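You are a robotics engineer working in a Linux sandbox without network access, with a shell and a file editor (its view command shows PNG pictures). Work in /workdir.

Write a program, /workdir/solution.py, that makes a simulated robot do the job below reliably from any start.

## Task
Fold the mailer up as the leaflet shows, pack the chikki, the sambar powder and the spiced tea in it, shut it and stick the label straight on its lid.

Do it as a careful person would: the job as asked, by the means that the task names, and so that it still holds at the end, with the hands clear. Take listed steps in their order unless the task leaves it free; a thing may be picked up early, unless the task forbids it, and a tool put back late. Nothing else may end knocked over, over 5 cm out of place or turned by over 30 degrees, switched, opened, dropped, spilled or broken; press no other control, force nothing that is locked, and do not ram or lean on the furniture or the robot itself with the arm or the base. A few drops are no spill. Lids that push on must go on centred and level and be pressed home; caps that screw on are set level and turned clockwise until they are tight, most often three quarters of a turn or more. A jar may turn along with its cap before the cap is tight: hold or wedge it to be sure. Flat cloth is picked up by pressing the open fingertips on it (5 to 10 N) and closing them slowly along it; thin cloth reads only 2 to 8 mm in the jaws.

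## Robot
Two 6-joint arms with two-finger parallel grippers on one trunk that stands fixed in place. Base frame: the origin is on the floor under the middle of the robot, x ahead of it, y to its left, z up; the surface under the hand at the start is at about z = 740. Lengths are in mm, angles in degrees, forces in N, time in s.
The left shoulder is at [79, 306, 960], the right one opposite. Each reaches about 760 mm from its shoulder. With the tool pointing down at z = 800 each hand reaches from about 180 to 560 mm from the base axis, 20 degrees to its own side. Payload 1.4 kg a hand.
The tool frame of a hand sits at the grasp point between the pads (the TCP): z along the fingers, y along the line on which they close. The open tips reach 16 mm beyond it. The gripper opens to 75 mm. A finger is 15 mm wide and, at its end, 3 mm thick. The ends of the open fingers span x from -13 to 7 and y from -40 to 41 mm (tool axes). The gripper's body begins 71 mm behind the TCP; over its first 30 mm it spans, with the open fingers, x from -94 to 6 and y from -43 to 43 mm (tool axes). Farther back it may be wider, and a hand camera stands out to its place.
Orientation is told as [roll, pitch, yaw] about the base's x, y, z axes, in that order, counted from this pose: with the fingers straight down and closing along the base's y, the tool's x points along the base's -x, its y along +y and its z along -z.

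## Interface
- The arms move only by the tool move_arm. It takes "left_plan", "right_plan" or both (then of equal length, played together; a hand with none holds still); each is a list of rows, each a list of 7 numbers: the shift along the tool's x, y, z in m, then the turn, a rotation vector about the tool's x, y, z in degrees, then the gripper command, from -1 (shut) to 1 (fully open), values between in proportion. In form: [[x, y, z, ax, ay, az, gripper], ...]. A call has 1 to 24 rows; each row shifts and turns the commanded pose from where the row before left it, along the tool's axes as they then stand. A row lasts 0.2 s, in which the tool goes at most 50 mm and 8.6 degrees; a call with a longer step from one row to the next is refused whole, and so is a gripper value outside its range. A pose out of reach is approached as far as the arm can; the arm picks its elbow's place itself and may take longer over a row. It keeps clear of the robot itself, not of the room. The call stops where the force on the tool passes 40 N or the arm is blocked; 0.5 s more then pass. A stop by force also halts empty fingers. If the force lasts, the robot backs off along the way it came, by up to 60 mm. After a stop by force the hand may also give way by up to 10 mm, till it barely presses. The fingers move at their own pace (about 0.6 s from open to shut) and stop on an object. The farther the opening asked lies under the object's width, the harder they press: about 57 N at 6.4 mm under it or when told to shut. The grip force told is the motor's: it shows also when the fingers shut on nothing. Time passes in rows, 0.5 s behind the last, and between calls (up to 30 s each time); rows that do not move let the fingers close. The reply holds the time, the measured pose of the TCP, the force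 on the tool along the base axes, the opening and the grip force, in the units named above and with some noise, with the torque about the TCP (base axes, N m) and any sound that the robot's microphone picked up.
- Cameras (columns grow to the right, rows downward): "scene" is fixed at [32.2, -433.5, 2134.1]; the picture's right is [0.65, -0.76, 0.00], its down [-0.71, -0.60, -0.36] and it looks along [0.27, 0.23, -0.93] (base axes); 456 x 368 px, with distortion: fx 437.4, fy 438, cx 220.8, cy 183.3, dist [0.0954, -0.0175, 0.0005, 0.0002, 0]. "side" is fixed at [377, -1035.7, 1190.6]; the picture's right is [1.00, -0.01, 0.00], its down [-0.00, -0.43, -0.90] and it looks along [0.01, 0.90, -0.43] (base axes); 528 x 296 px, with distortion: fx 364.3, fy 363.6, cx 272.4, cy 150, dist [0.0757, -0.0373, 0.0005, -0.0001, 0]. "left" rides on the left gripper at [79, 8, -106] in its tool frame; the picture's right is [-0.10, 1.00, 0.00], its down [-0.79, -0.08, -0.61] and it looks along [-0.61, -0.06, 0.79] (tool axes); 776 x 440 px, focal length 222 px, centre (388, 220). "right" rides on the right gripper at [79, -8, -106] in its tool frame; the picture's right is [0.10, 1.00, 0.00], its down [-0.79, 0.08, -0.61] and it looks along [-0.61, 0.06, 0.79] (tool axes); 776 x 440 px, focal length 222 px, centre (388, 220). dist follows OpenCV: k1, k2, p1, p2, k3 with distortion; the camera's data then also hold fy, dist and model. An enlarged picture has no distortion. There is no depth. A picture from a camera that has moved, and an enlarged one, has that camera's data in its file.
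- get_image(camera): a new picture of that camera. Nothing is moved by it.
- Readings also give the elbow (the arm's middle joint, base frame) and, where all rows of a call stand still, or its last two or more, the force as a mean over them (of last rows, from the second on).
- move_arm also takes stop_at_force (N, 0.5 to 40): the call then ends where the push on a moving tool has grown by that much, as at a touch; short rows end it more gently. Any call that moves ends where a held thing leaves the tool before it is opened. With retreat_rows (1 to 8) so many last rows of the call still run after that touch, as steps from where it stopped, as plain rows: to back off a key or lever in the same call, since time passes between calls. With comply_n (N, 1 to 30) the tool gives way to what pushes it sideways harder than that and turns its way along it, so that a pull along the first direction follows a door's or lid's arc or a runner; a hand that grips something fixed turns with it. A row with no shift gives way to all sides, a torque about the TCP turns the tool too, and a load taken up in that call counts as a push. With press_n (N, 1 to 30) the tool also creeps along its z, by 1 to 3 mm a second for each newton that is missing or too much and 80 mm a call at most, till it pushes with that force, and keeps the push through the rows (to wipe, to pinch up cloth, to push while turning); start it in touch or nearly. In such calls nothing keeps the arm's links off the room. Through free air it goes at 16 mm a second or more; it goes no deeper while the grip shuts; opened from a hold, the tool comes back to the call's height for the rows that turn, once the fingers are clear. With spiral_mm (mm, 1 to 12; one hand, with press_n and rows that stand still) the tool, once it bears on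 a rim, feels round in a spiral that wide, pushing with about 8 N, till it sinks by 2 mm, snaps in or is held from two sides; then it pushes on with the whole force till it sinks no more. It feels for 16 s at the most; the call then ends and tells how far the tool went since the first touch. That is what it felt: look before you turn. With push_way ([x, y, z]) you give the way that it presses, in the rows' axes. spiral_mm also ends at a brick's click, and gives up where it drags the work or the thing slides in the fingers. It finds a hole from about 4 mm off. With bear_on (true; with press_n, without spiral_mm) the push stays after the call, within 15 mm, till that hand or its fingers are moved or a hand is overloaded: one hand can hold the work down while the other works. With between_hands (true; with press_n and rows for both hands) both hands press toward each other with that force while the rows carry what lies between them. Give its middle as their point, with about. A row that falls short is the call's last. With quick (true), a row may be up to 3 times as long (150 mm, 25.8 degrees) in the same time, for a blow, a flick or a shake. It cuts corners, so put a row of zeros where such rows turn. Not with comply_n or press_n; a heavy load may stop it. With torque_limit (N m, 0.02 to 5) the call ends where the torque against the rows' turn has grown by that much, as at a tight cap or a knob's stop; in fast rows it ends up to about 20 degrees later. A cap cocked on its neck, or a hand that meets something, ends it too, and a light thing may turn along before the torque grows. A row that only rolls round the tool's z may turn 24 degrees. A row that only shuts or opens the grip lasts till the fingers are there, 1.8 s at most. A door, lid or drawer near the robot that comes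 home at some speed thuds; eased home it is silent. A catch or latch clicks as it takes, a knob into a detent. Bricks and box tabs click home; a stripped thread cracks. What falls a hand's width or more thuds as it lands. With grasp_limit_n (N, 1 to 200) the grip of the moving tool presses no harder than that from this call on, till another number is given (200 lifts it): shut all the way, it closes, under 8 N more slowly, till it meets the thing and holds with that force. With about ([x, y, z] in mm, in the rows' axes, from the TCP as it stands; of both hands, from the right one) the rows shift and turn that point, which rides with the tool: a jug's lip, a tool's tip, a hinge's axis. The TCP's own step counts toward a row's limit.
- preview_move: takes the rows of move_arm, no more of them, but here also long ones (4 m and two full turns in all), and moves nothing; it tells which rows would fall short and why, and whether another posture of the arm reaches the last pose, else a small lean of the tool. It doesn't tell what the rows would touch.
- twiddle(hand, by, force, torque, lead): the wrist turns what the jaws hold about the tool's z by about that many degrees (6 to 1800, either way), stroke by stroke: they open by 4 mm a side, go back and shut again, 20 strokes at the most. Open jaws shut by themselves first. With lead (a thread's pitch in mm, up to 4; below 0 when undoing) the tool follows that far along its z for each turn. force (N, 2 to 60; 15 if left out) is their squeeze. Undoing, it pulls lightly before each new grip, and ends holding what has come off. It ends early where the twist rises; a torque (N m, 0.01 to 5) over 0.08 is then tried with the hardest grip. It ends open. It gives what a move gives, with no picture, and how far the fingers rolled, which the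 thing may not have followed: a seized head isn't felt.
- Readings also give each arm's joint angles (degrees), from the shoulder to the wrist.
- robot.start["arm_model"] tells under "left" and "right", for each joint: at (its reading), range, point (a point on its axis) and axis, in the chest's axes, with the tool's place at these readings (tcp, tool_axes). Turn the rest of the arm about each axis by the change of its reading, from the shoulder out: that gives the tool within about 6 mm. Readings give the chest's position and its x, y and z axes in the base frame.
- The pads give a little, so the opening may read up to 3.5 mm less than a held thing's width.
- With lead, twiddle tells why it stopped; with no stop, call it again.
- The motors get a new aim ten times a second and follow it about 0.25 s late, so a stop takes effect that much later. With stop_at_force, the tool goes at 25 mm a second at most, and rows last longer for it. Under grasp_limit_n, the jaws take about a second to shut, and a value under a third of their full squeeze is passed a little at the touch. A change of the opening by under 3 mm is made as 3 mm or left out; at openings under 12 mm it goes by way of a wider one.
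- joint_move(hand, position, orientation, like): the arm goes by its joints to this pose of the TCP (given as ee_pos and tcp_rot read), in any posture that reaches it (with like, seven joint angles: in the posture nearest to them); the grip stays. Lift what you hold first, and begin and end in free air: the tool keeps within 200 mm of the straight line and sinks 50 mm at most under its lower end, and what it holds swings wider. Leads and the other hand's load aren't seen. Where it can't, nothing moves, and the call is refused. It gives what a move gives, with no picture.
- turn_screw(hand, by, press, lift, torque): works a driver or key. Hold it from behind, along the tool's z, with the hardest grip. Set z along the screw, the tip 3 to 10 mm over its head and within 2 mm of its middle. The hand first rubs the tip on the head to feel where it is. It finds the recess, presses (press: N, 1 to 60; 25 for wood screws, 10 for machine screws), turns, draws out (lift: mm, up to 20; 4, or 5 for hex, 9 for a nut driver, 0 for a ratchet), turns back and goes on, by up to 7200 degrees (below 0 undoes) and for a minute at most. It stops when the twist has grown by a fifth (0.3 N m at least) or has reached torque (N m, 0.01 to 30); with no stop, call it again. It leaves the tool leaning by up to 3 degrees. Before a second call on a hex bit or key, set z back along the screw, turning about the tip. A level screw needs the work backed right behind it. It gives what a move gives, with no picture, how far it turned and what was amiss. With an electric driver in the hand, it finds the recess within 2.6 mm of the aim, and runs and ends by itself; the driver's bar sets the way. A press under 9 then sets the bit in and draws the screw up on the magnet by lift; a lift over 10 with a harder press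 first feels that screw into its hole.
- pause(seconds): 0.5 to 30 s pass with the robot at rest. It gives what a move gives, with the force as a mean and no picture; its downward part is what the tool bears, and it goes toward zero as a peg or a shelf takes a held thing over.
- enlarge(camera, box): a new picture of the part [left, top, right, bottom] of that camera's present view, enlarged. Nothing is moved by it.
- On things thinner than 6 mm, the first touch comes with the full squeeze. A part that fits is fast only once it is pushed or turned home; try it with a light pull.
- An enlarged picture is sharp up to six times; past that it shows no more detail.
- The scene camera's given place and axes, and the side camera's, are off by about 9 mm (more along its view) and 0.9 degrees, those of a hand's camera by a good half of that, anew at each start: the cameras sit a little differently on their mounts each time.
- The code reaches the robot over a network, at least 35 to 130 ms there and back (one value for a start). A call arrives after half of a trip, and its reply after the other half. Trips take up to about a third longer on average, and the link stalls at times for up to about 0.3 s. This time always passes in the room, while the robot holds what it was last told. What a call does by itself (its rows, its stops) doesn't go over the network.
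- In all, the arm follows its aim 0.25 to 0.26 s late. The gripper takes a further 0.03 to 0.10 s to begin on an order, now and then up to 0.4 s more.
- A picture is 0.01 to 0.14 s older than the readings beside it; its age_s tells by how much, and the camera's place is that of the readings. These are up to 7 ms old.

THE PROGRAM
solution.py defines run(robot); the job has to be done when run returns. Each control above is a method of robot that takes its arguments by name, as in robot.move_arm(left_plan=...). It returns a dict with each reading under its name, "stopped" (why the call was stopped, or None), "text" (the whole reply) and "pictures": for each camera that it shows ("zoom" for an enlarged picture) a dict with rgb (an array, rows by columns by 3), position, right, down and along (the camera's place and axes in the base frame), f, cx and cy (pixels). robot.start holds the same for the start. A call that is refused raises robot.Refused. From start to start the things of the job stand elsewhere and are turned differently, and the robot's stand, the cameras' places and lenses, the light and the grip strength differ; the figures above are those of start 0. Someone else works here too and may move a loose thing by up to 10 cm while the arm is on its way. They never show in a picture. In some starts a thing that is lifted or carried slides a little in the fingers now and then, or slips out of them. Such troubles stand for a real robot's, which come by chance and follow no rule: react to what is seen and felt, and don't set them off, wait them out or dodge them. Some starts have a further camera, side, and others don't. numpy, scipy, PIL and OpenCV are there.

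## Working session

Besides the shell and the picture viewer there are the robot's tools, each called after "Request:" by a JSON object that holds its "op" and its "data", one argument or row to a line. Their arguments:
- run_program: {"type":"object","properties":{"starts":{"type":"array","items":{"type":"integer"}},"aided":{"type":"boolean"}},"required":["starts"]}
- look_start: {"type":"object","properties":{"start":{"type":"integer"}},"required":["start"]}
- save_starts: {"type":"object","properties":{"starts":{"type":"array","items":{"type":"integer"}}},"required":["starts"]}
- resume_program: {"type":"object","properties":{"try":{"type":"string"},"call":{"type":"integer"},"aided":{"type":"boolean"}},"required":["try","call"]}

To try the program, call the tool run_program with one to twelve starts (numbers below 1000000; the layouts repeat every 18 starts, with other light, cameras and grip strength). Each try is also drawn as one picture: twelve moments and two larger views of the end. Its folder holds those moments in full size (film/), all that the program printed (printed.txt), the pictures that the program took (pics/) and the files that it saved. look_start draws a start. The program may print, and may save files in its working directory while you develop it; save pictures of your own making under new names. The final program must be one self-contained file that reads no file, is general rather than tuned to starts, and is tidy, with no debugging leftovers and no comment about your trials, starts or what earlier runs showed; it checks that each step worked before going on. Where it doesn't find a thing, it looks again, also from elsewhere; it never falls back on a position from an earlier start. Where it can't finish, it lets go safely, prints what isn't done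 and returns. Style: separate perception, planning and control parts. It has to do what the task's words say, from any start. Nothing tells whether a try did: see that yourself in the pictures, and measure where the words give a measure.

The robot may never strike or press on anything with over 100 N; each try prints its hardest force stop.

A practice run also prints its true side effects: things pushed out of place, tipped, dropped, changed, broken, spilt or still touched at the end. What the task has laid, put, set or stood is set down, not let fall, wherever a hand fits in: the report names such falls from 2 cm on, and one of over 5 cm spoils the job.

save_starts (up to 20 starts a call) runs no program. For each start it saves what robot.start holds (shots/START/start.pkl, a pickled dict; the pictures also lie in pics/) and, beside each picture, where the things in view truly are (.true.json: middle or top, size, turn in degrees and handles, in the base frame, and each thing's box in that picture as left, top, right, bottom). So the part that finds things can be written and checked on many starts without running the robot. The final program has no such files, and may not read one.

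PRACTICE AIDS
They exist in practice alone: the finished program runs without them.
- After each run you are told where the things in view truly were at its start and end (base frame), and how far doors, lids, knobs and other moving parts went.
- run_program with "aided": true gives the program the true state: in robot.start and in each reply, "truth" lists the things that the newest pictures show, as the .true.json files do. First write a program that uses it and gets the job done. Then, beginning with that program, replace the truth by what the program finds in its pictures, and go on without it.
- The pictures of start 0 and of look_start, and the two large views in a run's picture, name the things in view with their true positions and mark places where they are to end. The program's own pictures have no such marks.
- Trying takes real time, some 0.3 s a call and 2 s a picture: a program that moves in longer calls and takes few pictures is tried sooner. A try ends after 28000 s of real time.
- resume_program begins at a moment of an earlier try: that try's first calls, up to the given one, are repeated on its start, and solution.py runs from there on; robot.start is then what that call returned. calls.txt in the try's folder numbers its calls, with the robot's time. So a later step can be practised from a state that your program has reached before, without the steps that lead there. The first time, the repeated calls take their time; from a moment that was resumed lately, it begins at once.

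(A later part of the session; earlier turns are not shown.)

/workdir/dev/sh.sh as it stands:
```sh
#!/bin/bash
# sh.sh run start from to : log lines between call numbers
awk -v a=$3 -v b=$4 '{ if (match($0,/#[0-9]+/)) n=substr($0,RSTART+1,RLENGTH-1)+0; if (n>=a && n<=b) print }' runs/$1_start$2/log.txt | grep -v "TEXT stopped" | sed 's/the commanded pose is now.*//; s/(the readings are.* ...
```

```bash
cd /workdir && dev/sh.sh 091 13 429 584 | cut -c1-200 | grep -v park
```

```text
 #429 look R True q0.69/236 d [1.2 0.9 -0.2] E(378 4 -91) T(372 15 -89 t0) 
 find True chikki (412 -67 -89) chikki T(373 -41 752 y1 t0)
== #429 t807 cpu31 pick_up spiced tea 
 carry R 0.95 (-30,0,0,25,(3 2 90)) 2.2robot 2.3robot 1.0front 1.5front
 #431 look R None q0.00/0 d [0. 0. 0.] E(378 4 -91) T(372 15 -89 t0) 
 sharpen True (368 -450 -25) spiced T(374 -440 751 y-24 t0)
 #432 go R [454.4 -4. 37.4] e [-1.3 -2.4 -2.1] trim [1. 1.9 1.7] F [-1.2 0.5 2.4] g74.8 
 #433 go R [454.4 -4. 9.4] e [0.5 0.8 0.7] trim [0.8 1.6 1.3] F [-2.1 -0.7 3.2] g74.8 
 #434 go R [454.4 -4. 9.4] e [-0.9 -1.3 -1.2] trim [0.8 1.6 1.3] F [0.1 0.4 0.3] g46.7 
 #434 grip 46.7
 #435 go R [454.4 -4. 69.4] e [0.6 1.6 0.8] trim [0.8 1.6 1.3] F [0. -0.5 -2.2] g46.7 
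 -> sambar T(376 69 754 y-179 t0) chikki T(373 -41 752 y1 t0) spiced T(376 -441 813 y-24 t0)
== #435 t818 cpu32 set_down 
 #437 look R True q0.67/256 d [-0.6 -1.3 0.4] E(378 4 -91) T(372 15 -89 t0) 
 #438 go R [3. 2. 82.5] e [2.9 -1.9 -3.7] trim [-2.3 1.5 3.] F [0. -1.6 1.6] g46.7 
 #439 go R [3. 2. 40.5] e [-0.3 -0.2 0.6] trim [-2.1 1.6 2.4] F [-0.6 0.1 1.6] g46.7 
 #440 go R [3. 2. 12.5] e [-1.3 -2.3 -0.7] trim [-2.1 1.6 2.4] F [3.5 -1.5 0.7] g46.7 
 #441 go R [3. -7. 28.1] e [-2.3 0.5 1.3] trim [-2.1 1.6 2.4] F [-1.2 1.3 -0.3] g53.2 
 #442 go R [3. -48. 99.1] e [-2. 1.6 2.5] trim [-2.1 1.6 2.4] F [0.1 0.7 -1.9] g52.7 
 -> sambar T(376 71 754 y179 t0) chikki T(374 -44 752 y1 t0) spiced T(374 11 754 y0 t0)
 #443 look R True q0.68/252 d [1.5 1.2 -0.3] E(377 5 -91) T(372 15 -89 t0) 
 find False spiced tea spiced T(374 11 754 y0 t0)
== #443 t832 cpu33 seek_carton spiced tea
 find True spiced tea (377 -4 -2) spiced T(374 11 754 y0 t0)
 -> sambar T(376 71 754 y179 t0) chikki T(374 -44 752 y1 t0) spiced T(374 11 754 y0 t0)
== #447 t839 cpu34 fold_on_lid LidRaise Press 
 choose LidRaise R 1.30 ((122,197),-160,1,0,0) 
 choose Press L 1.30 ([-95.5 -40. 66.],t0>-180,c140) 
 #449 look L True q0.63/201 d [0.6 -2.2 -2.] E(376 8 -91) T(372 15 -89 t0) 
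 #450 go L [-95.5 -40. 74.] e [-1.7 -1.6 -1.4] trim [1.4 1.3 1.1] F [2.2 2. 0.] g0.0 
 #451 go L [-95.5 -40. 66.] e [0. -1.9 -0.4] trim [1.4 1.3 1.1] F [-0.3 -0.1 16.3] g0.0 t-=86 i-=93
 #453 look R True q0.83/157 d [-0.7 -0.6 -0.7] E(376 6 -90) T(372 15 -89 t0) t+=86/79
 #454 go R [154.2 93.2 144.9] e [-0.9 -0.2 -0.1] trim [0.7 0.2 0.1] F [-2.7 -7. 0.2] g33.8 
 #455 go R [121.7 91.3 132.3] e [0.2 0.2 -1.1] trim [0.6 0.1 0.7] F [0.1 0.9 1.6] g33.8 
 #456 go R [121.7 91.3 132.3] e [-1.3 -0. -1.2] trim [0.6 0.1 0.7] F [0.3 1.2 -0.4] g2.2/50 
 #456 grip 2.2
 #457 go R [121.6 55.2 139.6] e [-0.2 -1. -1.1] trim [0.7 0.4 1.] F [1.4 5.7 -4.4] g2.2/50 
 #458 go R [121.5 53. 139.5] e [0.2 -1.2 -1.3] trim [0.6 0.7 1.4] F [1.1 1.8 -0.6] g2.2/50 
 #459 go R [121.5 52.5 139.5] e [0.3 -1.6 -1.5] trim [0.5 1.2 1.8] F [1.1 1.8 -1.2] g2.2/51 
 #461 go R [121.7 32. 134.7] e [1.2 0.2 0.1] trim [0.5 1.2 1.8] F [0.4 3. 0.5] g2.2/50 w+=7
 #463 go R [158.9 44. 152.5] e [0.2 2.5 2.7] trim [0.5 1.2 1.8] F [-1.5 -1.3 -2.9] g34.0 lid=3 w+=9
 #464 look R True q0.66/162 d [-5.8 3.1 -0.1] E(375 3 -91) T(370 14 -90 t0) t+=86/79
 -> E(375 3 -91) T(370 14 -90 t0) front=88/89 back=91/89 lid=3/3 fe+=89/90 be+=89/90 w+=12/9 o+=94/90 t+=86/79 i+=99/100 fe-=89/90 be-=89/90 o-=89/90 t-=83/86 i-=98/93
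== #464 t874 cpu40 fold_on_lid LidFold Press 
 choose LidFold R 1.30 ((122,197),-150,1,5,5) 
 #465 go L [-97.5 -39.8 110.5] e [1.4 1.4 2.5] trim [1.4 1.3 1.1] F [-0.2 0.5 -0.3] g0.0 
 choose Press L 0.54 ([-3.4 -15. 25.9],t36>-135,c-75) 0.5front 0.5front 0.5front
 #468 look L True q0.61/254 d [-0.8 -1.1 -0.1] E(376 2 -91) T(370 14 -90 t0) t+=86/79
 #469 go L [-3.4 -15. 33.9] e [-1. -1.2 -0.7] trim [0.8 0.9 0.5] F [-2. -2.8 1.2] g0.0 
 #470 go L [-3.4 -15. 25.9] e [-4.7 -0.9 -2.7] trim [0.8 0.9 0.5] F [-0.7 -0.7 16.8] g0.0 
 #472 look R True q0.67/244 d [1.5 1.1 -0.2] E(375 2 -91) T(370 14 -90 t0) t+=89/79
 #473 go R [151.1 41.4 156.2] e [-0.1 -0. -0.2] trim [0.1 0. 0.1] F [0.9 0.1 0.5] g34.0 
 #474 go R [121.4 48. 139.1] e [0.2 0.1 -1.] trim [-0. -0. 0.6] F [0.9 -0.1 1.1] g34.0 
 #475 go R [121.4 48. 139.1] e [0.4 -0.3 -2.6] trim [-0. -0. 0.6] F [-1. -0.5 0.2] g2.2/50 back=91 w+=11
 #475 grip 2.2
 #476 go R [112.2 27.4 136.9] e [0.7 -1.2 -2.2] trim [-0.2 0.3 1.3] F [-0.4 0.7 1.7] g2.2/50 w+=43
 #477 go R [94.9 17.5 135.9] e [-0. -1.5 -2.] trim [-0.2 0.8 1.9] F [1.7 -0.6 0.2] g2.2/50 w+=76
 #478 go R [75. 18.7 136.1] e [-1.4 -0.7 -1.2] trim [0.2 1. 2.2] F [1.7 -0.8 -0.3] g2.2/50 lid=5 w+=109
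 #480 go R [102.8 6.2 126.7] e [-0.6 4.3 3.2] trim [0.2 1. 2.2] F [-2.2 4.6 0.6] g2.2/50 back=88 w+=65
 #482 go R [118.5 -9.1 155.6] e [-1.1 1.3 2.6] trim [0.2 1. 2.2] F [-1.1 3.5 -0.4] g34.0 w+=60
 #483 look R True q0.61/152 d [-0.8 -0. 1.] E(376 2 -91) T(371 14 -90 t0) t+=90/79
 -> E(376 2 -91) T(371 14 -90 t0) front=91/90 back=91/90 lid=3/5 fe+=89/90 be+=89/90 w+=64/60 o+=91/90 t+=90/79 i+=96/100 fe-=89/90 be-=89/90 o-=91/90 t-=83/86 i-=97/93
== #483 t913 cpu44 roll_wing R
 choose WingRoll R 1.02 (20,-10,-1) 
 #484 go L [-20.1 -32. 63.4] e [0.8 1.4 1.7] trim [0.8 0.9 0.5] F [1.4 2. -1.] g0.0 
 choose Press L 0.88 ([-3.4 0. 25.9],t36>-135,c-165) 
 #486 look L True q0.78/144 d [-0.5 -1.6 -0.3] E(377 2 -92) T(371 14 -90 t0) t+=90/79
 #487 go L [-3.4 0. 33.9] e [-1.4 -1.5 -1.1] trim [1.1 1.2 0.9] F [-1.2 -2.3 0.1] g0.0 
 #488 go L [-3.4 0. 25.9] e [-3.3 -2. -1.8] trim [1.1 1.2 0.9] F [-0.4 -1.7 17.] g0.0 
 #491 look R True q0.64/144 d [0.1 0.5 -2.1] E(376 2 -92) T(371 14 -90 t0) t+=90/79
 #492 go R [117.2 23.6 134.] e [-0.7 -1.1 -1.8] trim [0.6 0.8 1.5] F [-0. -2.1 0.8] g74.8 
 #493 go R [102.4 12.5 130.9] e [-2.3 -2.2 0.5] trim [1.9 2.2 1.1] F [2. 5. -3.1] g74.8 w+=72
 #494 go R [88.5 11.1 131.6] e [-1.7 1.3 1.2] trim [2.9 1.4 0.4] F [2. 2.7 -0.6] g74.8 w+=88
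 #495 go R [74.4 14.4 132.7] e [0. 3.3 1.4] trim [2.9 -0.6 -0.4] F [2. -0.2 -1.3] g75.1 lid=-1 w+=105
 #496 go R [64.7 20. 133.7] e [0.9 -0.2 1.5] trim [2.4 -0.5 -1.3] F [2.6 3.9 -2.8] g46.2 lid=-4 w+=115
 #497 go R [56.6 26.9 134.2] e [2.4 0. 0.3] trim [0.9 -0.5 -1.5] F [2.1 -2.8 1.4] g29.7 lid=3 w+=134
 #498 go R [49.3 38.3 134.9] e [1.4 1.9 -0.2] trim [0.1 -1.6 -1.4] F [1.9 -2.8 1.3] g17.6 back=90 lid=1 w+=156
 #499 go R [49.3 38.3 134.9] e [1. 0. -0.5] trim [-0.5 -1.6 -1.1] F [1.8 0.7 -1.5] g17.6 lid=3
 #501 go R [67.8 17.8 133.4] e [-0. -0.3 -0.2] trim [0. 0. 0.] F [-0.4 -2.7 0.4] g59.9 lid=0 w+=116
 #502 go R [139.9 11. 151.5] e [-0.1 0.7 -0.1] trim [0. 0. 0.] F [-0.7 -0.3 1.1] g75.1 w+=92
 #503 look R True q0.64/147 d [0.9 0.2 -0.5] E(376 2 -91) T(371 14 -90 t0) w+=96/92 t+=90/79
 -> E(376 2 -91) T(371 14 -90 t0) front=89/90 back=90/90 lid=3/0 fe+=89/90 be+=89/90 w+=96/92 o+=91/90 t+=90/79 i+=97/100 fe-=89/90 be-=89/90 o-=90/90 t-=86/86 i-=94/93
== #503 t953 cpu51 fold_on_lid LidFold Press 
 choose LidFold L 1.30 ((-122,197),-30,-1,5,5) 
 #504 go L [-19.7 -15.7 63.4] e [0.1 1.8 1.4] trim [1.1 1.2 0.9] F [1.9 3. -1.8] g0.0 
 choose Press R 0.50 ([20.6 0. 25.9],t36>-23,c26) 0.5other arm 0.5other arm 0.5other arm
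 #508 look R True q0.60/173 d [1.8 0.3 -0.6] E(376 3 -92) T(371 14 -90 t0) t+=90/79
 #509 go R [20.6 0. 33.9] e [0.1 -0.6 -1.3] trim [-0.1 0.4 1.] F [3. -1.6 1.7] g0.0 
 #510 go R [20.6 0. 25.9] e [2.9 -2. -3.7] trim [-0.1 0.4 1.] F [1.2 -2.4 15.] g0.0 
 #512 look L True q0.81/218 d [-1. 0. 0.3] E(376 3 -92) T(371 14 -90 t0) t+=90/79
 #513 go L [-152.3 59.7 157.] e [-0.5 -0.6 0.3] trim [0.4 0.5 -0.2] F [-1.8 3.9 0.1] g33.8 
 #514 go L [-122. 59.1 139.5] e [-1.1 0.8 1.5] trim [0.9 0.1 -1.] F [-1. 1.8 1.2] g33.8 
 #515 go L [-122. 59.1 139.5] e [-0. 0.6 1.2] trim [0.9 0.1 -1.] F [-0.1 1.1 0.7] g2.2/50 
 #515 grip 2.2
 #516 go L [-115.4 32. 137.5] e [0.3 0.5 1.5] trim [0.8 -0. -1.4] F [-1.1 5.1 -0.9] g2.2/50 w-=35 lid=5
 #517 go L [-97.3 18.8 136.2] e [-0.2 0.9 2.1] trim [0.9 -0.3 -2.] F [-1.8 -2.4 1.1] g2.2/50 w-=72
 #518 go L [-75. 19.4 136.3] e [0.5 1.7 3.] trim [0.8 -0.8 -2.9] F [-3.3 -1.3 0.5] g2.2/50 w-=110
 #520 go L [-102.8 6.8 127.] e [-0.7 1.7 2.1] trim [0.8 -0.8 -2.9] F [0.5 -1.2 0.6] g2.2/50 w-=64 lid=19
 #522 go L [-118.5 -8.4 156.] e [0.1 0.4 -0.7] trim [0.8 -0.8 -2.9] F [1. 3.2 -1.2] g34.0 w-=60 lid=4
 #523 look L True q0.53/154 d [0.5 -1. 0.2] E(376 3 -92) T(371 14 -90 t0) t+=90/79
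 -> E(376 3 -92) T(371 14 -90 t0) front=91/90 back=91/89 lid=3/4 flap=-3/-1 fe+=89/90 be+=89/90 w+=95/92 o+=90/90 t+=90/79 i+=97/100 fe-=89/90 be-=89/90 w-=62/60 o-=89/90 t-=88/86 i-=92/93
== #523 t1001 cpu57 roll_wing L
 choose WingRoll L 1.02 (20,-10,-1) 
 #524 go R [42.3 -9.5 63.2] e [-0.2 -0.2 0.5] trim [-0.1 0.4 1.] F [-1.1 0.6 0.1] g0.0 
 choose Press R 0.96 ([20.6 -15. 25.9],t24>-25,c2) 
 #526 look R True q0.67/198 d [0.3 0.5 0.4] E(376 3 -92) T(371 14 -90 t0) t+=90/79
 #527 go R [20.6 -15. 33.9] e [-0.3 0.4 -0.6] trim [0.3 -0.3 0.4] F [3.7 -3.8 0.8] g0.0 
 #528 go R [20.6 -15. 25.9] e [3. -2.4 -2.6] trim [0.3 -0.3 0.4] F [1.6 -4.4 15.9] g0.0 
 #531 look L True q0.78/143 d [-0.4 0.3 -1.8] E(376 3 -92) T(371 14 -90 t0) t+=90/79
 #532 go L [-118.8 27.8 134.7] e [-0.4 -0.5 0.7] trim [0.3 0.4 -0.5] F [-1.7 5.1 -1.6] g72.9 
 #533 go L [-102.4 14.9 131.7] e [2.5 -3. -1.2] trim [-1.2 2.2 0.2] F [-1.6 1.7 -0.6] g72.9 w-=75
 #534 go L [-88.5 13.5 132.5] e [0.6 0.2 1.6] trim [-1.5 2.1 -0.8] F [-2.2 2.6 -0.7] g72.9 w-=91
 #535 go L [-74.4 16.9 133.6] e [0.1 2.1 2.3] trim [-1.6 0.8 -2.2] F [-1.2 -3.2 2.1] g72.9 w-=108 lid=-2
 #536 go L [-64.7 22.5 134.4] e [-0.1 1.9 1.4] trim [-1.5 -0.4 -3.] F [-2.9 5.9 -2.6] g47.0 w-=118 lid=-5
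 #537 go L [-56.6 29.4 134.8] e [-2.6 0.4 -0.3] trim [0. -0.6 -2.8] F [-3.2 1.5 -0.8] g29.4 w-=136 lid=2
 #538 go L [-49.3 40.8 135.3] e [-2. 1.4 -0.4] trim [1.2 -1.4 -2.6] F [-3. 0.1 0.5] g18.1/0 w-=157 lid=0
 #539 go L [-49.3 40.8 135.3] e [-0.5 0.3 -0.9] trim [1.5 -1.6 -2.1] F [-2.5 0.9 -0.4] g18.1/1 
 #541 go L [-67.8 20.3 134.2] e [-0.7 0.1 1.3] trim [0. 0. 0.] F [0.8 -2. 0.6] g60.2 w-=116 lid=-3
 #542 go L [-139.9 13.5 152.4] e [-1. 0.6 0.7] trim [0. 0. 0.] F [1.2 0.6 -0.2] g75.1 w-=92
 #543 look L True q0.76/159 d [0.1 0.4 -0.7] E(375 4 -92) T(371 14 -90 t0) t+=90/79 w-=91/92
 -> E(375 4 -92) T(371 14 -90 t0) front=88/90 back=88/90 lid=1/-3 flap=-4/-1 fe+=89/90 be+=89/90 w+=92/92 o+=90/90 t+=90/79 i+=97/100 fe-=89/90 be-=89/90 w-=91/92 o-=89/90 t-=89/86 i-=91/93
== #543 t1042 cpu64 fold_on_lid LidFold Press 
 choose LidFold R 1.22 ((0,272),-130,1,-30,-40) 
 #544 go R [35.8 -20.8 67.4] e [0.1 -1.2 -0.2] trim [0.3 -0.3 0.4] F [-2.9 1.8 -1.6] g0.0 
 choose Press L 1.30 ([-95.5 -40. 66.],t24>-90,c-37) 
 #546 look L True q0.69/164 d [-1.1 -1.1 -0.2] E(376 3 -92) T(371 14 -90 t0) t+=90/79
 #547 go L [-95.5 -40. 74.] e [-2.9 -1.3 -1.3] trim [2.3 1. 1.1] F [-0.4 -0.9 1.7] g0.0 
 #548 go L [-95.5 -40. 66.] e [-2. -2. -0.9] trim [2.3 1. 1.1] F [-0.5 -0.6 15.8] g0.0 o-=90 t-=92 i-=88
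 #550 look R True q0.59/141 d [-0.5 -1.4 -0.8] E(376 3 -92) T(371 14 -90 t0) t+=90/79 i-=96/87
 #551 go R [22.5 70.4 241.] e [0.3 -0. -0.7] trim [-0.2 0. 0.5] F [-2.6 7.8 2.4] g34.0 t-=94 i-=87
 #552 go R [0. 68.4 214.3] e [-0. -0.5 -0.2] trim [-0.2 0.3 0.6] F [0.3 -3. 0.1] g34.0 
 #553 go R [0. 68.4 214.3] e [-0.2 0.3 -0.5] trim [-0.2 0.3 0.6] F [1.8 -3.1 0.] g2.2/50 
 #553 grip 2.2
 #554 go R [0. 112.9 198.7] e [1.7 -13.1 7.9] trim [-0.7 4.2 -1.7] F [1.6 -3.8 2.4] g2.2/50 lid=-17 flap=24
 #555 go R [0. 104.8 183.2] e [-0.4 2.2 3.1] trim [-0.6 3.5 -2.7] F [0.5 0. 3.2] g2.2/50 lid=-31 flap=76
 #556 go R [0. 102. 158.6] e [-0.1 3.3 2.8] trim [-0.6 2.5 -3.5] F [6.2 -2.6 5.5] g2.2/50 lid=-37 flap=118
 #558 go R [0. 0.4 181.9] e [3.4 6.1 3.5] trim [-0.6 2.5 -3.5] F [2.9 2.4 0.5] g2.2/50 lid=8 flap=75
 #560 go R [25.7 2.5 205.] e [-0.6 3.1 -4.] trim [-0.6 2.5 -3.5] F [-2.5 3.2 -2.9] g34.0 lid=-4 flap=67
 #561 look R True q0.65/239 d [-1.6 2.6 -0.9] E(373 2 -93) T(369 13 -92 t0) t+=90/79 i-=97/86
 -> E(373 2 -93) T(369 13 -92 t0) front=87/90 back=90/90 lid=-2/-4 flap=68/67 fe+=89/90 be+=89/90 w+=92/92 o+=89/90 t+=90/79 i+=98/100 fe-=89/90 be-=89/90 w-=93/92 o-=93/90 t-=89/94 i-=97/86
== #561 t1085 cpu70 shut_lid
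 choose Shut R 1.25 (0,20,0) 
 #562 go L [-95.2 -56.1 107.6] e [2.2 2.8 3.1] trim [2.3 1. 1.1] F [-0.7 1.5 -2.9] g0.0 
 choose Press L 1.30 ([-95.5 -20. 66.],t36>180,c-65) 
 #564 look L True q0.64/322 d [-0.4 -0.6 -0.5] E(373 2 -94) T(369 13 -92 t0) t+=90/79 i-=96/86
 #565 go L [-95.5 -20. 74.] e [-1.6 -1.1 -0.6] trim [1.3 0.9 0.5] F [-0.5 0.1 2.] g0.0 
 #566 go L [-95.5 -20. 66.] e [-3.2 -0.2 -2.8] trim [1.3 0.9 0.5] F [-0.3 0.2 15.7] g0.0 
 #568 look R True q0.78/62 d [-0.5 -0.8 -0.2] E(373 2 -94) T(369 13 -92 t0) t+=90/79 i-=96/86
 #569 go R [0. 34.7 208.7] e [0.9 -0.1 -2.6] trim [-0.7 0.1 2.1] F [-4. 5.4 2.4] g75.1 
 #570 go R [0. 19.1 185.3] e [1.3 -1.6 -0.1] trim [-1.2 0.7 2.1] F [-4. 4.3 3.2] g75.1 lid=1 flap=86
 #571 go R [0. 5.2 168.1] e [1.4 -3.2 -2.1] trim [-1.8 2. 3.] F [-2.9 2.6 3.5] g52.1 lid=10 flap=102
 #572 go R [0. -7.5 156.8] e [2.2 -4.7 -3.8] trim [-2.6 3.9 4.5] F [-0.9 0.1 2.8] g43.2 lid=20 flap=105
 #573 go R [0. -27.9 138.] e [1.9 -2.7 -1.9] trim [-3.4 5. 5.2] F [-1.9 2.1 3.] g46.2 lid=32
 #574 go R [0. -41.9 113.9] e [1.6 0.8 4.] trim [-4. 4.7 3.6] F [-2.2 2. 3.8] g49.7 lid=40
 #575 go R [0. -44.1 93.8] e [1.9 0.7 2.5] trim [-4.8 4.4 2.6] F [0.4 -1.5 5.4] g53.7 lid=52 flap=112
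 #576 go R [0. -46.5 83.8] e [1.1 1.2 2.4] trim [-5.2 3.9 1.7] F [0.1 0.8 5.8] g57.0 lid=57
 #577 go R [0. -47.8 75.7] e [1.7 -0.5 2.7] trim [-5.9 4.2 0.6] F [0.3 -2.2 7.4] g60.5 lid=63 flap=110
 #578 go R [0. -51.1 69.6] e [1.6 -0.7 0.] trim [-6.6 4.4 0.6] F [0.7 -3. 7.1] g64.0 lid=74 flap=102
 #579 go R [0. -24.4 80.4] e [1.2 2.1 -10.] trim [-7.2 3.4 5.6] F [-2. 3. 1.8] g72.9 lid=88 flap=92
 #580 go R [0. -36. 65.7] e [2. 5.1 -2.] trim [-7.2 3.4 5.6] F [-0. 1.8 8.6] g72.9 lid=91 flap=88
 #582 go R [0. -36. 135.7] e [-5.5 7.4 6.7] trim [-7.2 3.4 5.6] F [-0. 0.5 -1.5] g72.9 
 #583 go L [-119. -20. 103.4] e [0.3 1.6 1.7] trim [1.3 0.9 0.5] F [0.7 0.9 -1.4] g0.0 
 #584 look R True q0.78/94 d [2.7 1.3 -0.3] E(372 4 -94) T(368 12 -92 t0) lid=85/91 t+=90/79 i-=96/86
 -> E(372 4 -94) T(368 12 -92 t0) front=90/89 back=91/91 lid=85/91 flap=92/88 fe+=89/90 be+=89/90 w+=92/92 o+=91/90 t+=90/79 i+=98/100 fe-=89/90 be-=89/90 w-=94/92 o-=92/90 t-=89/93 i-=96/86
== #584 t1131 cpu74 stick_label
== #584 t1131 cpu74 take_label
 choose Press L 1.30 ([10. 28. 66.],t21>136,c137) 
 choose Stick R 0.45 (-15,35,-1) 1.0other arm 0.9t0 0.4other arm 0.6lid
```

```bash
cd /workdir && cat parts/34_belief.py parts/32_sketch.py parts/15_mailer.py
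```

```text
# ============================================================================
# Perception: what is known of the mailer and of the robot's own errors
# ============================================================================

class Belief:
    """A Kalman filter over the mailer's place, its crease angles and the errors of each camera's pose."""

    PLACE, FOLDS = slice(0, 4), slice(4, 4 + len(NAMES))
    GIVE = np.array([0.2 if name == "base" or name[0] == "top" else 1 for name in NAMES])  # how readily each moves

    def __init__(self, eyes):
        """eyes: for each camera an object with the values of its errors and their SPREAD."""
        spreads = [np.r_[100, 100, 6, 50, np.full(len(NAMES), 0.3)]] + [eye.SPREAD for eye in eyes]
        ends = np.cumsum([len(spread) for spread in spreads])
        self.values, self.covariance = np.zeros(ends[-1]), np.diag(np.concatenate(spreads) ** 2)
        self.values[2] = 740
        self.part = {eye: np.arange(start, end) for eye, start, end in zip(eyes, ends, ends[1:])}
        for eye, part in self.part.items():
            eye.values = self.values[part[0]:part[-1] + 1]

    @property
    def frame(self):
        return pose(self.values[:3], rot(EZ * self.values[3]))

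    @property
    def angles(self):
        return dict(zip(NAMES, self.values[self.FOLDS].tolist()))

    def index(self, name):
        return self.FOLDS.start + NAMES.index(name)

    def spread(self, name):
        return np.sqrt(self.covariance[self.index(name), self.index(name)])

    def assume(self, index, value, spread):
        self.values[index] = value
        self.covariance[index], self.covariance[:, index] = 0, 0
        self.covariance[index, index] = np.square(spread)

    def expect(self, name, angle, spread):
        self.assume(self.index(name), angle, spread)

    def loosen(self, shift=0.0, turn=0.0, folds=0.0):
        """Allows for what may have moved unseen."""
        added = np.r_[shift, shift, 0, turn, folds * self.GIVE] ** 2
        self.covariance[np.diag_indices(len(added))] += added

    def new_posture(self, errors, q):
        local, kept = self.part[errors][errors.LOCAL], 0.97 * errors.likeness(q)
        self.values[local] *= kept
        self.covariance[local] *= kept
        self.covariance[:, local] *= kept
        self.covariance[local, local] += (1 - kept ** 2) * errors.SPREAD[errors.LOCAL] ** 2
        errors.posture = q

    def slopes(self, measure, indices):
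        """How a function of the belief changes with each of these values."""
        start = measure()
        result = np.zeros((len(start), len(self.values)))
        for index in indices:
            self.values[index] += 0.01
            result[:, index] = (measure() - start) / 0.01
            self.values[index] -= 0.01
        return result

    def observe(self, measure, seen, noise, indices):
        """Takes in that a function of the belief was seen to have this value."""
        prior, information = self.values.copy(), np.diag(np.broadcast_to(noise, len(seen)) ** -2.0)
        for _ in range(3):
            slopes = self.slopes(measure, indices)
            across = self.covariance @ slopes.T
            surprise = seen - measure() + slopes @ (self.values - prior)
            self.values[:] = prior + across @ np.linalg.solve(slopes @ across + np.linalg.inv(information), surprise)
        self.settle(slopes, information)

    def settle(self, slopes, information):
        """Narrows the covariance by what a measurement told."""
        across = self.covariance @ slopes.T
        self.covariance -= across @ np.linalg.solve(np.eye(len(slopes)) + information @ slopes @ across,
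                                                    information @ across.T)
        self.covariance = (self.covariance + self.covariance.T) / 2


class Fit:
    """Bends the belief till its sketch of the mailer lies on the edges in one picture."""

    NOISE = 2.0  # pixels; well above the scatter, since neighbouring points err alike

    def __init__(self, belief, view, eye, camera):
        """camera: a function that gives the camera's pose in the base frame as now believed."""
        self.belief, self.view, self.camera = belief, view, camera
        self.prior = belief.values.copy()
        start = inverse(camera()) @ belief.frame
        rigid = belief.slopes(lambda: difference(start, inverse(camera()) @ belief.frame),
                              np.r_[0:4, belief.part[eye]])
        self.slopes = np.vstack([rigid, np.eye(len(self.prior))[belief.FOLDS]])
        self.across = belief.covariance @ self.slopes.T
        self.information = np.zeros((len(self.slopes),) * 2)

    def sketch(self):
        return Sketch(self.view, inverse(self.belief.frame) @ self.camera(), self.belief.angles)

    def learn_card(self):
        frames = all_placed(self.belief.angles)[BLANK.panel_at(BLANK.inside)]
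        points = np.einsum("nij,nj->ni", frames[:, :3, :3], BLANK.inside) + frames[:, :3, 3]
        seen = apply(inverse(self.camera()) @ self.belief.frame, points)
        self.view.learn_card(self.view.at(self.view.project(seen[self.view.shows(seen)])))

    def refine(self, width=1.0, rounds=8):
        """Draws each edge point to the edges near it, the likelier the harder, while the search narrows."""
        values, spread = self.belief.values, self.slopes @ self.across
        search, same = spread * width ** 2, np.eye(len(spread))
        for _ in range(rounds):
            sketch = self.sketch()
            if len(sketch.pixels) < 10:
                return
            slopes, start = sketch.slopes, self.slopes @ (values - self.prior)
            variance = np.minimum(dot(slopes @ search, slopes), 25 ** 2) + 0.6
            offsets, strengths = sketch.edges(min(2.5 * np.sqrt(variance.max()) + 2, 60))
            change = start
            for _ in range(3):
                misses = offsets - (slopes @ (change - start))[:, None]
                chances = strengths * np.exp(-0.5 * misses ** 2 / variance[:, None])
                total = chances.sum(1) + 1e-9
                targets = dot(chances, offsets) / total + slopes @ start
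                weights = total / (total + 0.15) * np.minimum(total, 1) ** 0.3 / (self.NOISE ** 2 + 2 * variance)
                self.information = slopes.T @ (slopes * weights[:, None])
                pull = np.linalg.solve(same + self.information @ spread, slopes.T @ (weights * targets))
                change = spread @ pull
            values[:] = self.prior + self.across @ pull
            search = 0.35 * search + 0.65 * width * np.linalg.solve(same + spread @ self.information, spread)

    def locate(self, yaws, reach):
        """Moves the believed mailer to where its outline best covers the card-coloured part of the table."""
        belief, cell = self.belief, 6
        frame, camera = belief.frame, self.camera()
        count = int(reach / cell) + 60
        ground = np.mgrid[-count:count + 1, -count:count + 1].transpose(1, 2, 0) * cell + frame[:2, 3]
        seen = apply(inverse(camera), np.dstack([ground, np.full(ground.shape[:2], frame[2, 3])]))
        evidence = (self.view.cardness(self.view.at(self.view.project(seen))) - 0.5) * self.view.shows(seen)
        frames, found = all_placed(belief.angles), []
        for yaw in yaws:
            shadow = np.zeros((121, 121), np.uint8)
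            for place, panel in zip(frames, PANELS.values()):
                corners = apply(pose(frame[:3, 3], rot(EZ * yaw)) @ place, np.insert(panel.outline, 2, CARD, 1))
                rays = corners - camera[:3, 3]
                cast_on = camera[:3, 3] + rays * (frame[2, 3] - camera[2, 3]) / np.minimum(rays[:, 2:], -20)
                cv2.fillPoly(shadow, [np.int32((cast_on - frame[:3, 3])[:, 1::-1] / cell + 60.5)], 1)
            pattern = 2 * np.float32(shadow) - cv2.dilate(shadow, np.ones((11, 11)))
            _, score, _, where = cv2.minMaxLoc(cv2.matchTemplate(np.float32(evidence), pattern, cv2.TM_CCORR))
            found.append((score, *ground[where[1] + 60, where[0] + 60], yaw))
        return max(found)[1:]

    def scatter(self, chance):
        """Starts from a belief drawn at random, to get out of a wrong fit."""
        root = np.linalg.cholesky(self.slopes @ self.across + 1e-6 * np.eye(len(self.slopes)))
        self.belief.values[:] += 0.6 * self.across @ np.linalg.solve(root.T, chance.normal(size=len(root)))

    def accept(self):
        self.belief.settle(self.slopes, self.information)

# ============================================================================
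# Perception: the mailer as a camera would see it
# ============================================================================

class Blank:
    """The flat blank as a map of its panels, and points along its cut edges and creases."""

    CORNER, SCALE = vec(-240, -130), 4

    def __init__(self):
        self.map = np.full((430 * self.SCALE, 480 * self.SCALE), -1, np.int8)
        shapes = [(index, panel.outline) for index, panel in enumerate(PANELS.values())]
        for index, outline in shapes + [(-1, slot) for slot in SLOTS]:
            corners = np.round(((outline - self.CORNER) * self.SCALE - 0.5) * 8).astype(np.int32)
            cv2.fillPoly(self.map, [corners], index, shift=3)
        self.parent = np.array([NAMES.index(panel.parent or "base") for panel in PANELS.values()])
        self.lineage = np.array([[hangs_on(name, other) for other in NAMES] for name in NAMES])
        rows = np.vstack([self.rim(index, outline) for index, outline in shapes + [(0, slot) for slot in SLOTS]])
        self.points, self.out = np.c_[rows[:, :2], np.zeros(len(rows))], np.c_[rows[:, 2:4], np.zeros(len(rows))]
        self.panel, self.crease = rows[:, 4].astype(int), rows[:, 5] > 0
        grid = np.mgrid[-235:240:12, -125:295:12].reshape(2, -1).T
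        self.inside = np.c_[grid, np.full(len(grid), CARD / 2)][self.panel_at(grid) >= 0]

    def panel_at(self, points):
        cell = ((points[..., :2] - self.CORNER) * self.SCALE).clip(0, vec(*self.map.shape[::-1]) - 1).astype(int)
        return self.map[cell[..., 1], cell[..., 0]]

    def rim(self, index, outline):
        """Rows of x, y, the way out, the panel, and whether it is the panel's crease."""
        rows = []
        for a, b in zip(outline, np.roll(outline, -1, 0)):
            count = int(np.linalg.norm(b - a) / 5 + 0.4)
            for part in (np.arange(count) + 0.5) / max(count, 1):
                point, out = a + (b - a) * part, unit(b - a)[::-1] * (1, -1)
                if self.panel_at(point - 0.8 * out) != index:
                    out = -out
                beyond = self.panel_at(point + 0.8 * out)
                if beyond < 0 or beyond == self.parent[index] != index:
                    rows.append((*point, *out, index, beyond >= 0))
        return np.array(rows, float)


BLANK = Blank()


def cast(frames, eye, rays):
    """For rays from an eye: how far along each the nearest panel lies, and which it is (-1: none)."""
    origins = np.einsum("pi,pij->pj", eye - frames[:, :3, 3], frames[:, :3, :3])
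    ways = rays @ frames[:, :3, :3]
    face = np.where(origins[:, 2] > CARD / 2, CARD, 0)
    far = (face - origins[:, 2])[:, None] / (ways[..., 2] + 1e-9)
    hit = BLANK.panel_at(origins[:, None] + ways * far[..., None]) == np.arange(len(frames))[:, None]
    far = np.where(hit & (far > 0), far, np.inf)
    return far.min(0), np.where(np.isfinite(far.min(0)), far.argmin(0), -1)


class Sketch:
    """The edges of the mailer that a camera sees, and how they shift in its picture as the mailer changes."""

    def __init__(self, view, camera, angles):
        """camera: its pose in the mailer's frame."""
        self.view, frames, eye = view, all_placed(angles), camera[:3, 3]
        panel, crease = BLANK.panel, BLANK.crease
        turn = frames[panel, :3, :3]
        points = np.einsum("nij,nj->ni", turn, BLANK.points) + frames[panel, :3, 3] + turn[..., 2] * CARD / 2
        out = np.einsum("nij,nj->ni", turn, BLANK.out)
        outward = units(np.cross(np.cross(turn[..., 2], out), points - eye))
        outward *= np.sign(dot(outward, out))[:, None]
        facing = turn[..., 2] * np.sign(dot(eye - points, turn[..., 2]))[:, None]
        points = points + np.where(crease[:, None], outward, facing) * CARD / 2
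        onward = np.einsum("nij,nj->ni", frames[BLANK.parent[panel], :3, :3], BLANK.out)
        seen, slope = apply(inverse(camera), points), (outward @ camera[:3, :3])[:, :2]
        gain = view.f / np.maximum(seen[:, 2], 1) / (np.linalg.norm(slope, axis=1) + 1e-6)
        covered = [NAMES.index((ear, s)) for s in SIDES for ear in ("front ear", "back ear")
                   if angles["top", s] + angles["inner", s] > 160]
        keep = np.flatnonzero(view.shows(seen) & (~crease | (dot(onward, outward) < -0.1)) & ~np.isin(panel, covered))
        points, outward, gain = points[keep], outward[keep], gain[keep]
        aside = outward * (1.5 + 2 / gain)[:, None]
        far, hit = cast(frames, eye, np.vstack([points - aside, points + aside]) - eye)
        (far_in, far_out), (hit_in, hit_out) = far.reshape(2, -1), hit.reshape(2, -1)
        near = 1 - 7 / np.linalg.norm(points - eye, axis=1)
        good = (hit_in >= 0) & ((hit_in == panel[keep]) | (far_in > near)) & (far_out > near)
        good &= ~crease[keep] | (hit_out < 0) | (far_out > 3 - 2 * near)
        keep, points, outward, gain = keep[good], points[good], outward[good], gain[good]
        self.panel, self.bare, self.gain = panel[keep], hit_out[good] < 0, gain
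        self.pixels, self.normals = view.project(seen[keep]), units(slope[keep])
        creases = np.array([apply(frame, each.crease) for frame, each in zip(frames, PANELS.values())])
        axes = np.array([frame[:3, :3] @ each.axis for frame, each in zip(frames, PANELS.values())])
        moment = np.cross(points, outward)
        bends = (moment @ axes.T - outward @ np.cross(axes, creases).T) * BLANK.lineage[self.panel]
        self.slopes = np.c_[outward, np.radians(moment), np.radians(bends)] * gain[:, None]

    def edges(self, reach):
        return self.view.edges(self.pixels, self.normals, reach, self.bare)

    def matches(self, width=1.5):
        """From 0 to 1: how well each edge point meets an edge in the picture."""
        offsets, strengths = self.edges(2 * width + 1)
        return (strengths * np.exp(-0.5 * (offsets / width) ** 2)).max(1, initial=0)

# ============================================================================
# The mailer: x along its length, y toward the lid, z up from the table
# ============================================================================

CARD = 3.0
SIDES = (1, -1)


class Panel:
    """A panel of the flat blank: its parent, a point of its crease, the way out from there, and its outline."""

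    def __init__(self, parent, crease, out, outline):
        self.parent, self.crease, self.out = parent, vec(*crease, CARD / 2), vec(*out, 0)
        self.axis, self.outline = cross(self.out, EZ), np.array(outline, float)

    def bend(self, angle):
        return turned(self.crease, self.axis * angle)


def mirrored(half, axis):
    """An outline from one half of it."""
    flip = vec(-1, 1) if axis == 0 else vec(1, -1)
    return list(half) + [point * flip for point in np.array(half, float)[::-1]]


def make_panels():
    notch = [(11 * cosd(a), -121.3 + 11 * sind(a)) for a in (0, 36, 72)]
    corner = [(60.3 + 22 * cosd(a), 271.8 + 22 * sind(a)) for a in (0, 30, 60, 90)]
    ear = np.array([(94.8, 62), (146, 62), (150, 66), (150, 103.5), (125, 117.7), (94.8, 120)])
    wing = np.array([(87, 124), (103.5, 129.7), (114, 137), (125, 149.5), (135, 163), (140.8, 173.5), (140.8, 211.5),
                     (87, 230.5)])
    panels = {
        "base": Panel(None, (0, 59), (0, -1), mirrored([(98.2, -59), (98.2, 59)], 0)),
        "front": Panel("base", (0, -59), (0, -1), mirrored([(94.8, -59), (94.8, -121.3)] + notch, 0)),
        "back": Panel("base", (0, 59), (0, 1), mirrored([(94.8, 59), (94.8, 121.7)], 0)),
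        "lid": Panel("back", (0, 121.7), (0, 1), mirrored([(87, 121.7), (87, 236.6)], 0)),
        "flap": Panel("lid", (0, 236.6), (0, 1), mirrored([(82.3, 236.6)] + corner, 0)),
    }
    for s in SIDES:
        def strip(parent, half):
            return Panel(parent, (s * half[0][0], 0), (s, 0), mirrored([(s * x, y) for x, y in half], 1))

        panels["front ear", s] = Panel("front", (s * 94.8, -91), (s, 0), ear * (s, -1))
        panels["back ear", s] = Panel("back", (s * 94.8, 91), (s, 0), ear * (s, 1))
        panels["wing", s] = Panel("lid", (s * 87, 177), (s, 0), wing * (s, 1))
        panels["outer", s] = strip("base", [(98.2, 60.3), (161.2, 60.3)])
        panels["top", s] = strip(("outer", s), [(161.2, 56.4), (168.1, 56.4)])
        panels["inner", s] = strip(("top", s), [(168.1, 56.2), (229.5, 52.5), (229.5, 42), (232, 42), (232, 20),
                                                (229.5, 20)])
    return panels


PANELS = make_panels()
NAMES = list(PANELS)
SLOTS = [np.array([(89.3, 19), (94.5, 19), (94.5, 43), (89.3, 43)]) * (s, t) for s in SIDES for t in SIDES]


def placed(name, angles):
    """The pose that takes a panel from the flat blank to where these crease angles put it.

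    The base has an angle, too: the weight of the lid can tip it up about its back crease.
    """
    panel = PANELS[name]
    bend = panel.bend(angles.get(name, 0.0))
    return bend if panel.parent is None else placed(panel.parent, angles) @ bend


def all_placed(angles):
    frames = {None: np.eye(4)}
    for name, panel in PANELS.items():
        frames[name] = frames[panel.parent] @ panel.bend(angles.get(name, 0.0))
    return np.array([frames[name] for name in NAMES])


def hangs_on(name, other):
    return name is not None and (name == other or hangs_on(PANELS[name].parent, other))
```

```bash
cd /workdir && cat dev/mont.py; python3 dev/mont.py viz/m.png 0.8 runs/091_start13/look_0379_r.jpg runs/091_start13/look_0394_l.jpg runs/091_start13/look_0584_r.jpg runs/091_start13/look_0587_r.jpg runs/091_start13/look_0593_l.jpg runs/091_start13/look_0598_l.jpg
```

```text
import sys,cv2,numpy as np
# mont.py out scale files...
out,sc=sys.argv[1],float(sys.argv[2]); ims=[cv2.imread(f) for f in sys.argv[3:]]
ims=[cv2.resize(i,(int(776*sc),int(440*sc)),interpolation=cv2.INTER_AREA) for i in ims]
for i,f in zip(ims,sys.argv[3:]): cv2.putText(i,f.split('start')[-1].replace('.jpg','').replace('.png',''),(3,14),0,0.45,(0,255,255),1)
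n=2 if sc>0.7 else 3
while len(ims)%n: ims.append(ims[0]*0)
cv2.imwrite(out,np.vstack([np.hstack(ims[i:i+n]) for i in range(0,len(ims),n)]))
```

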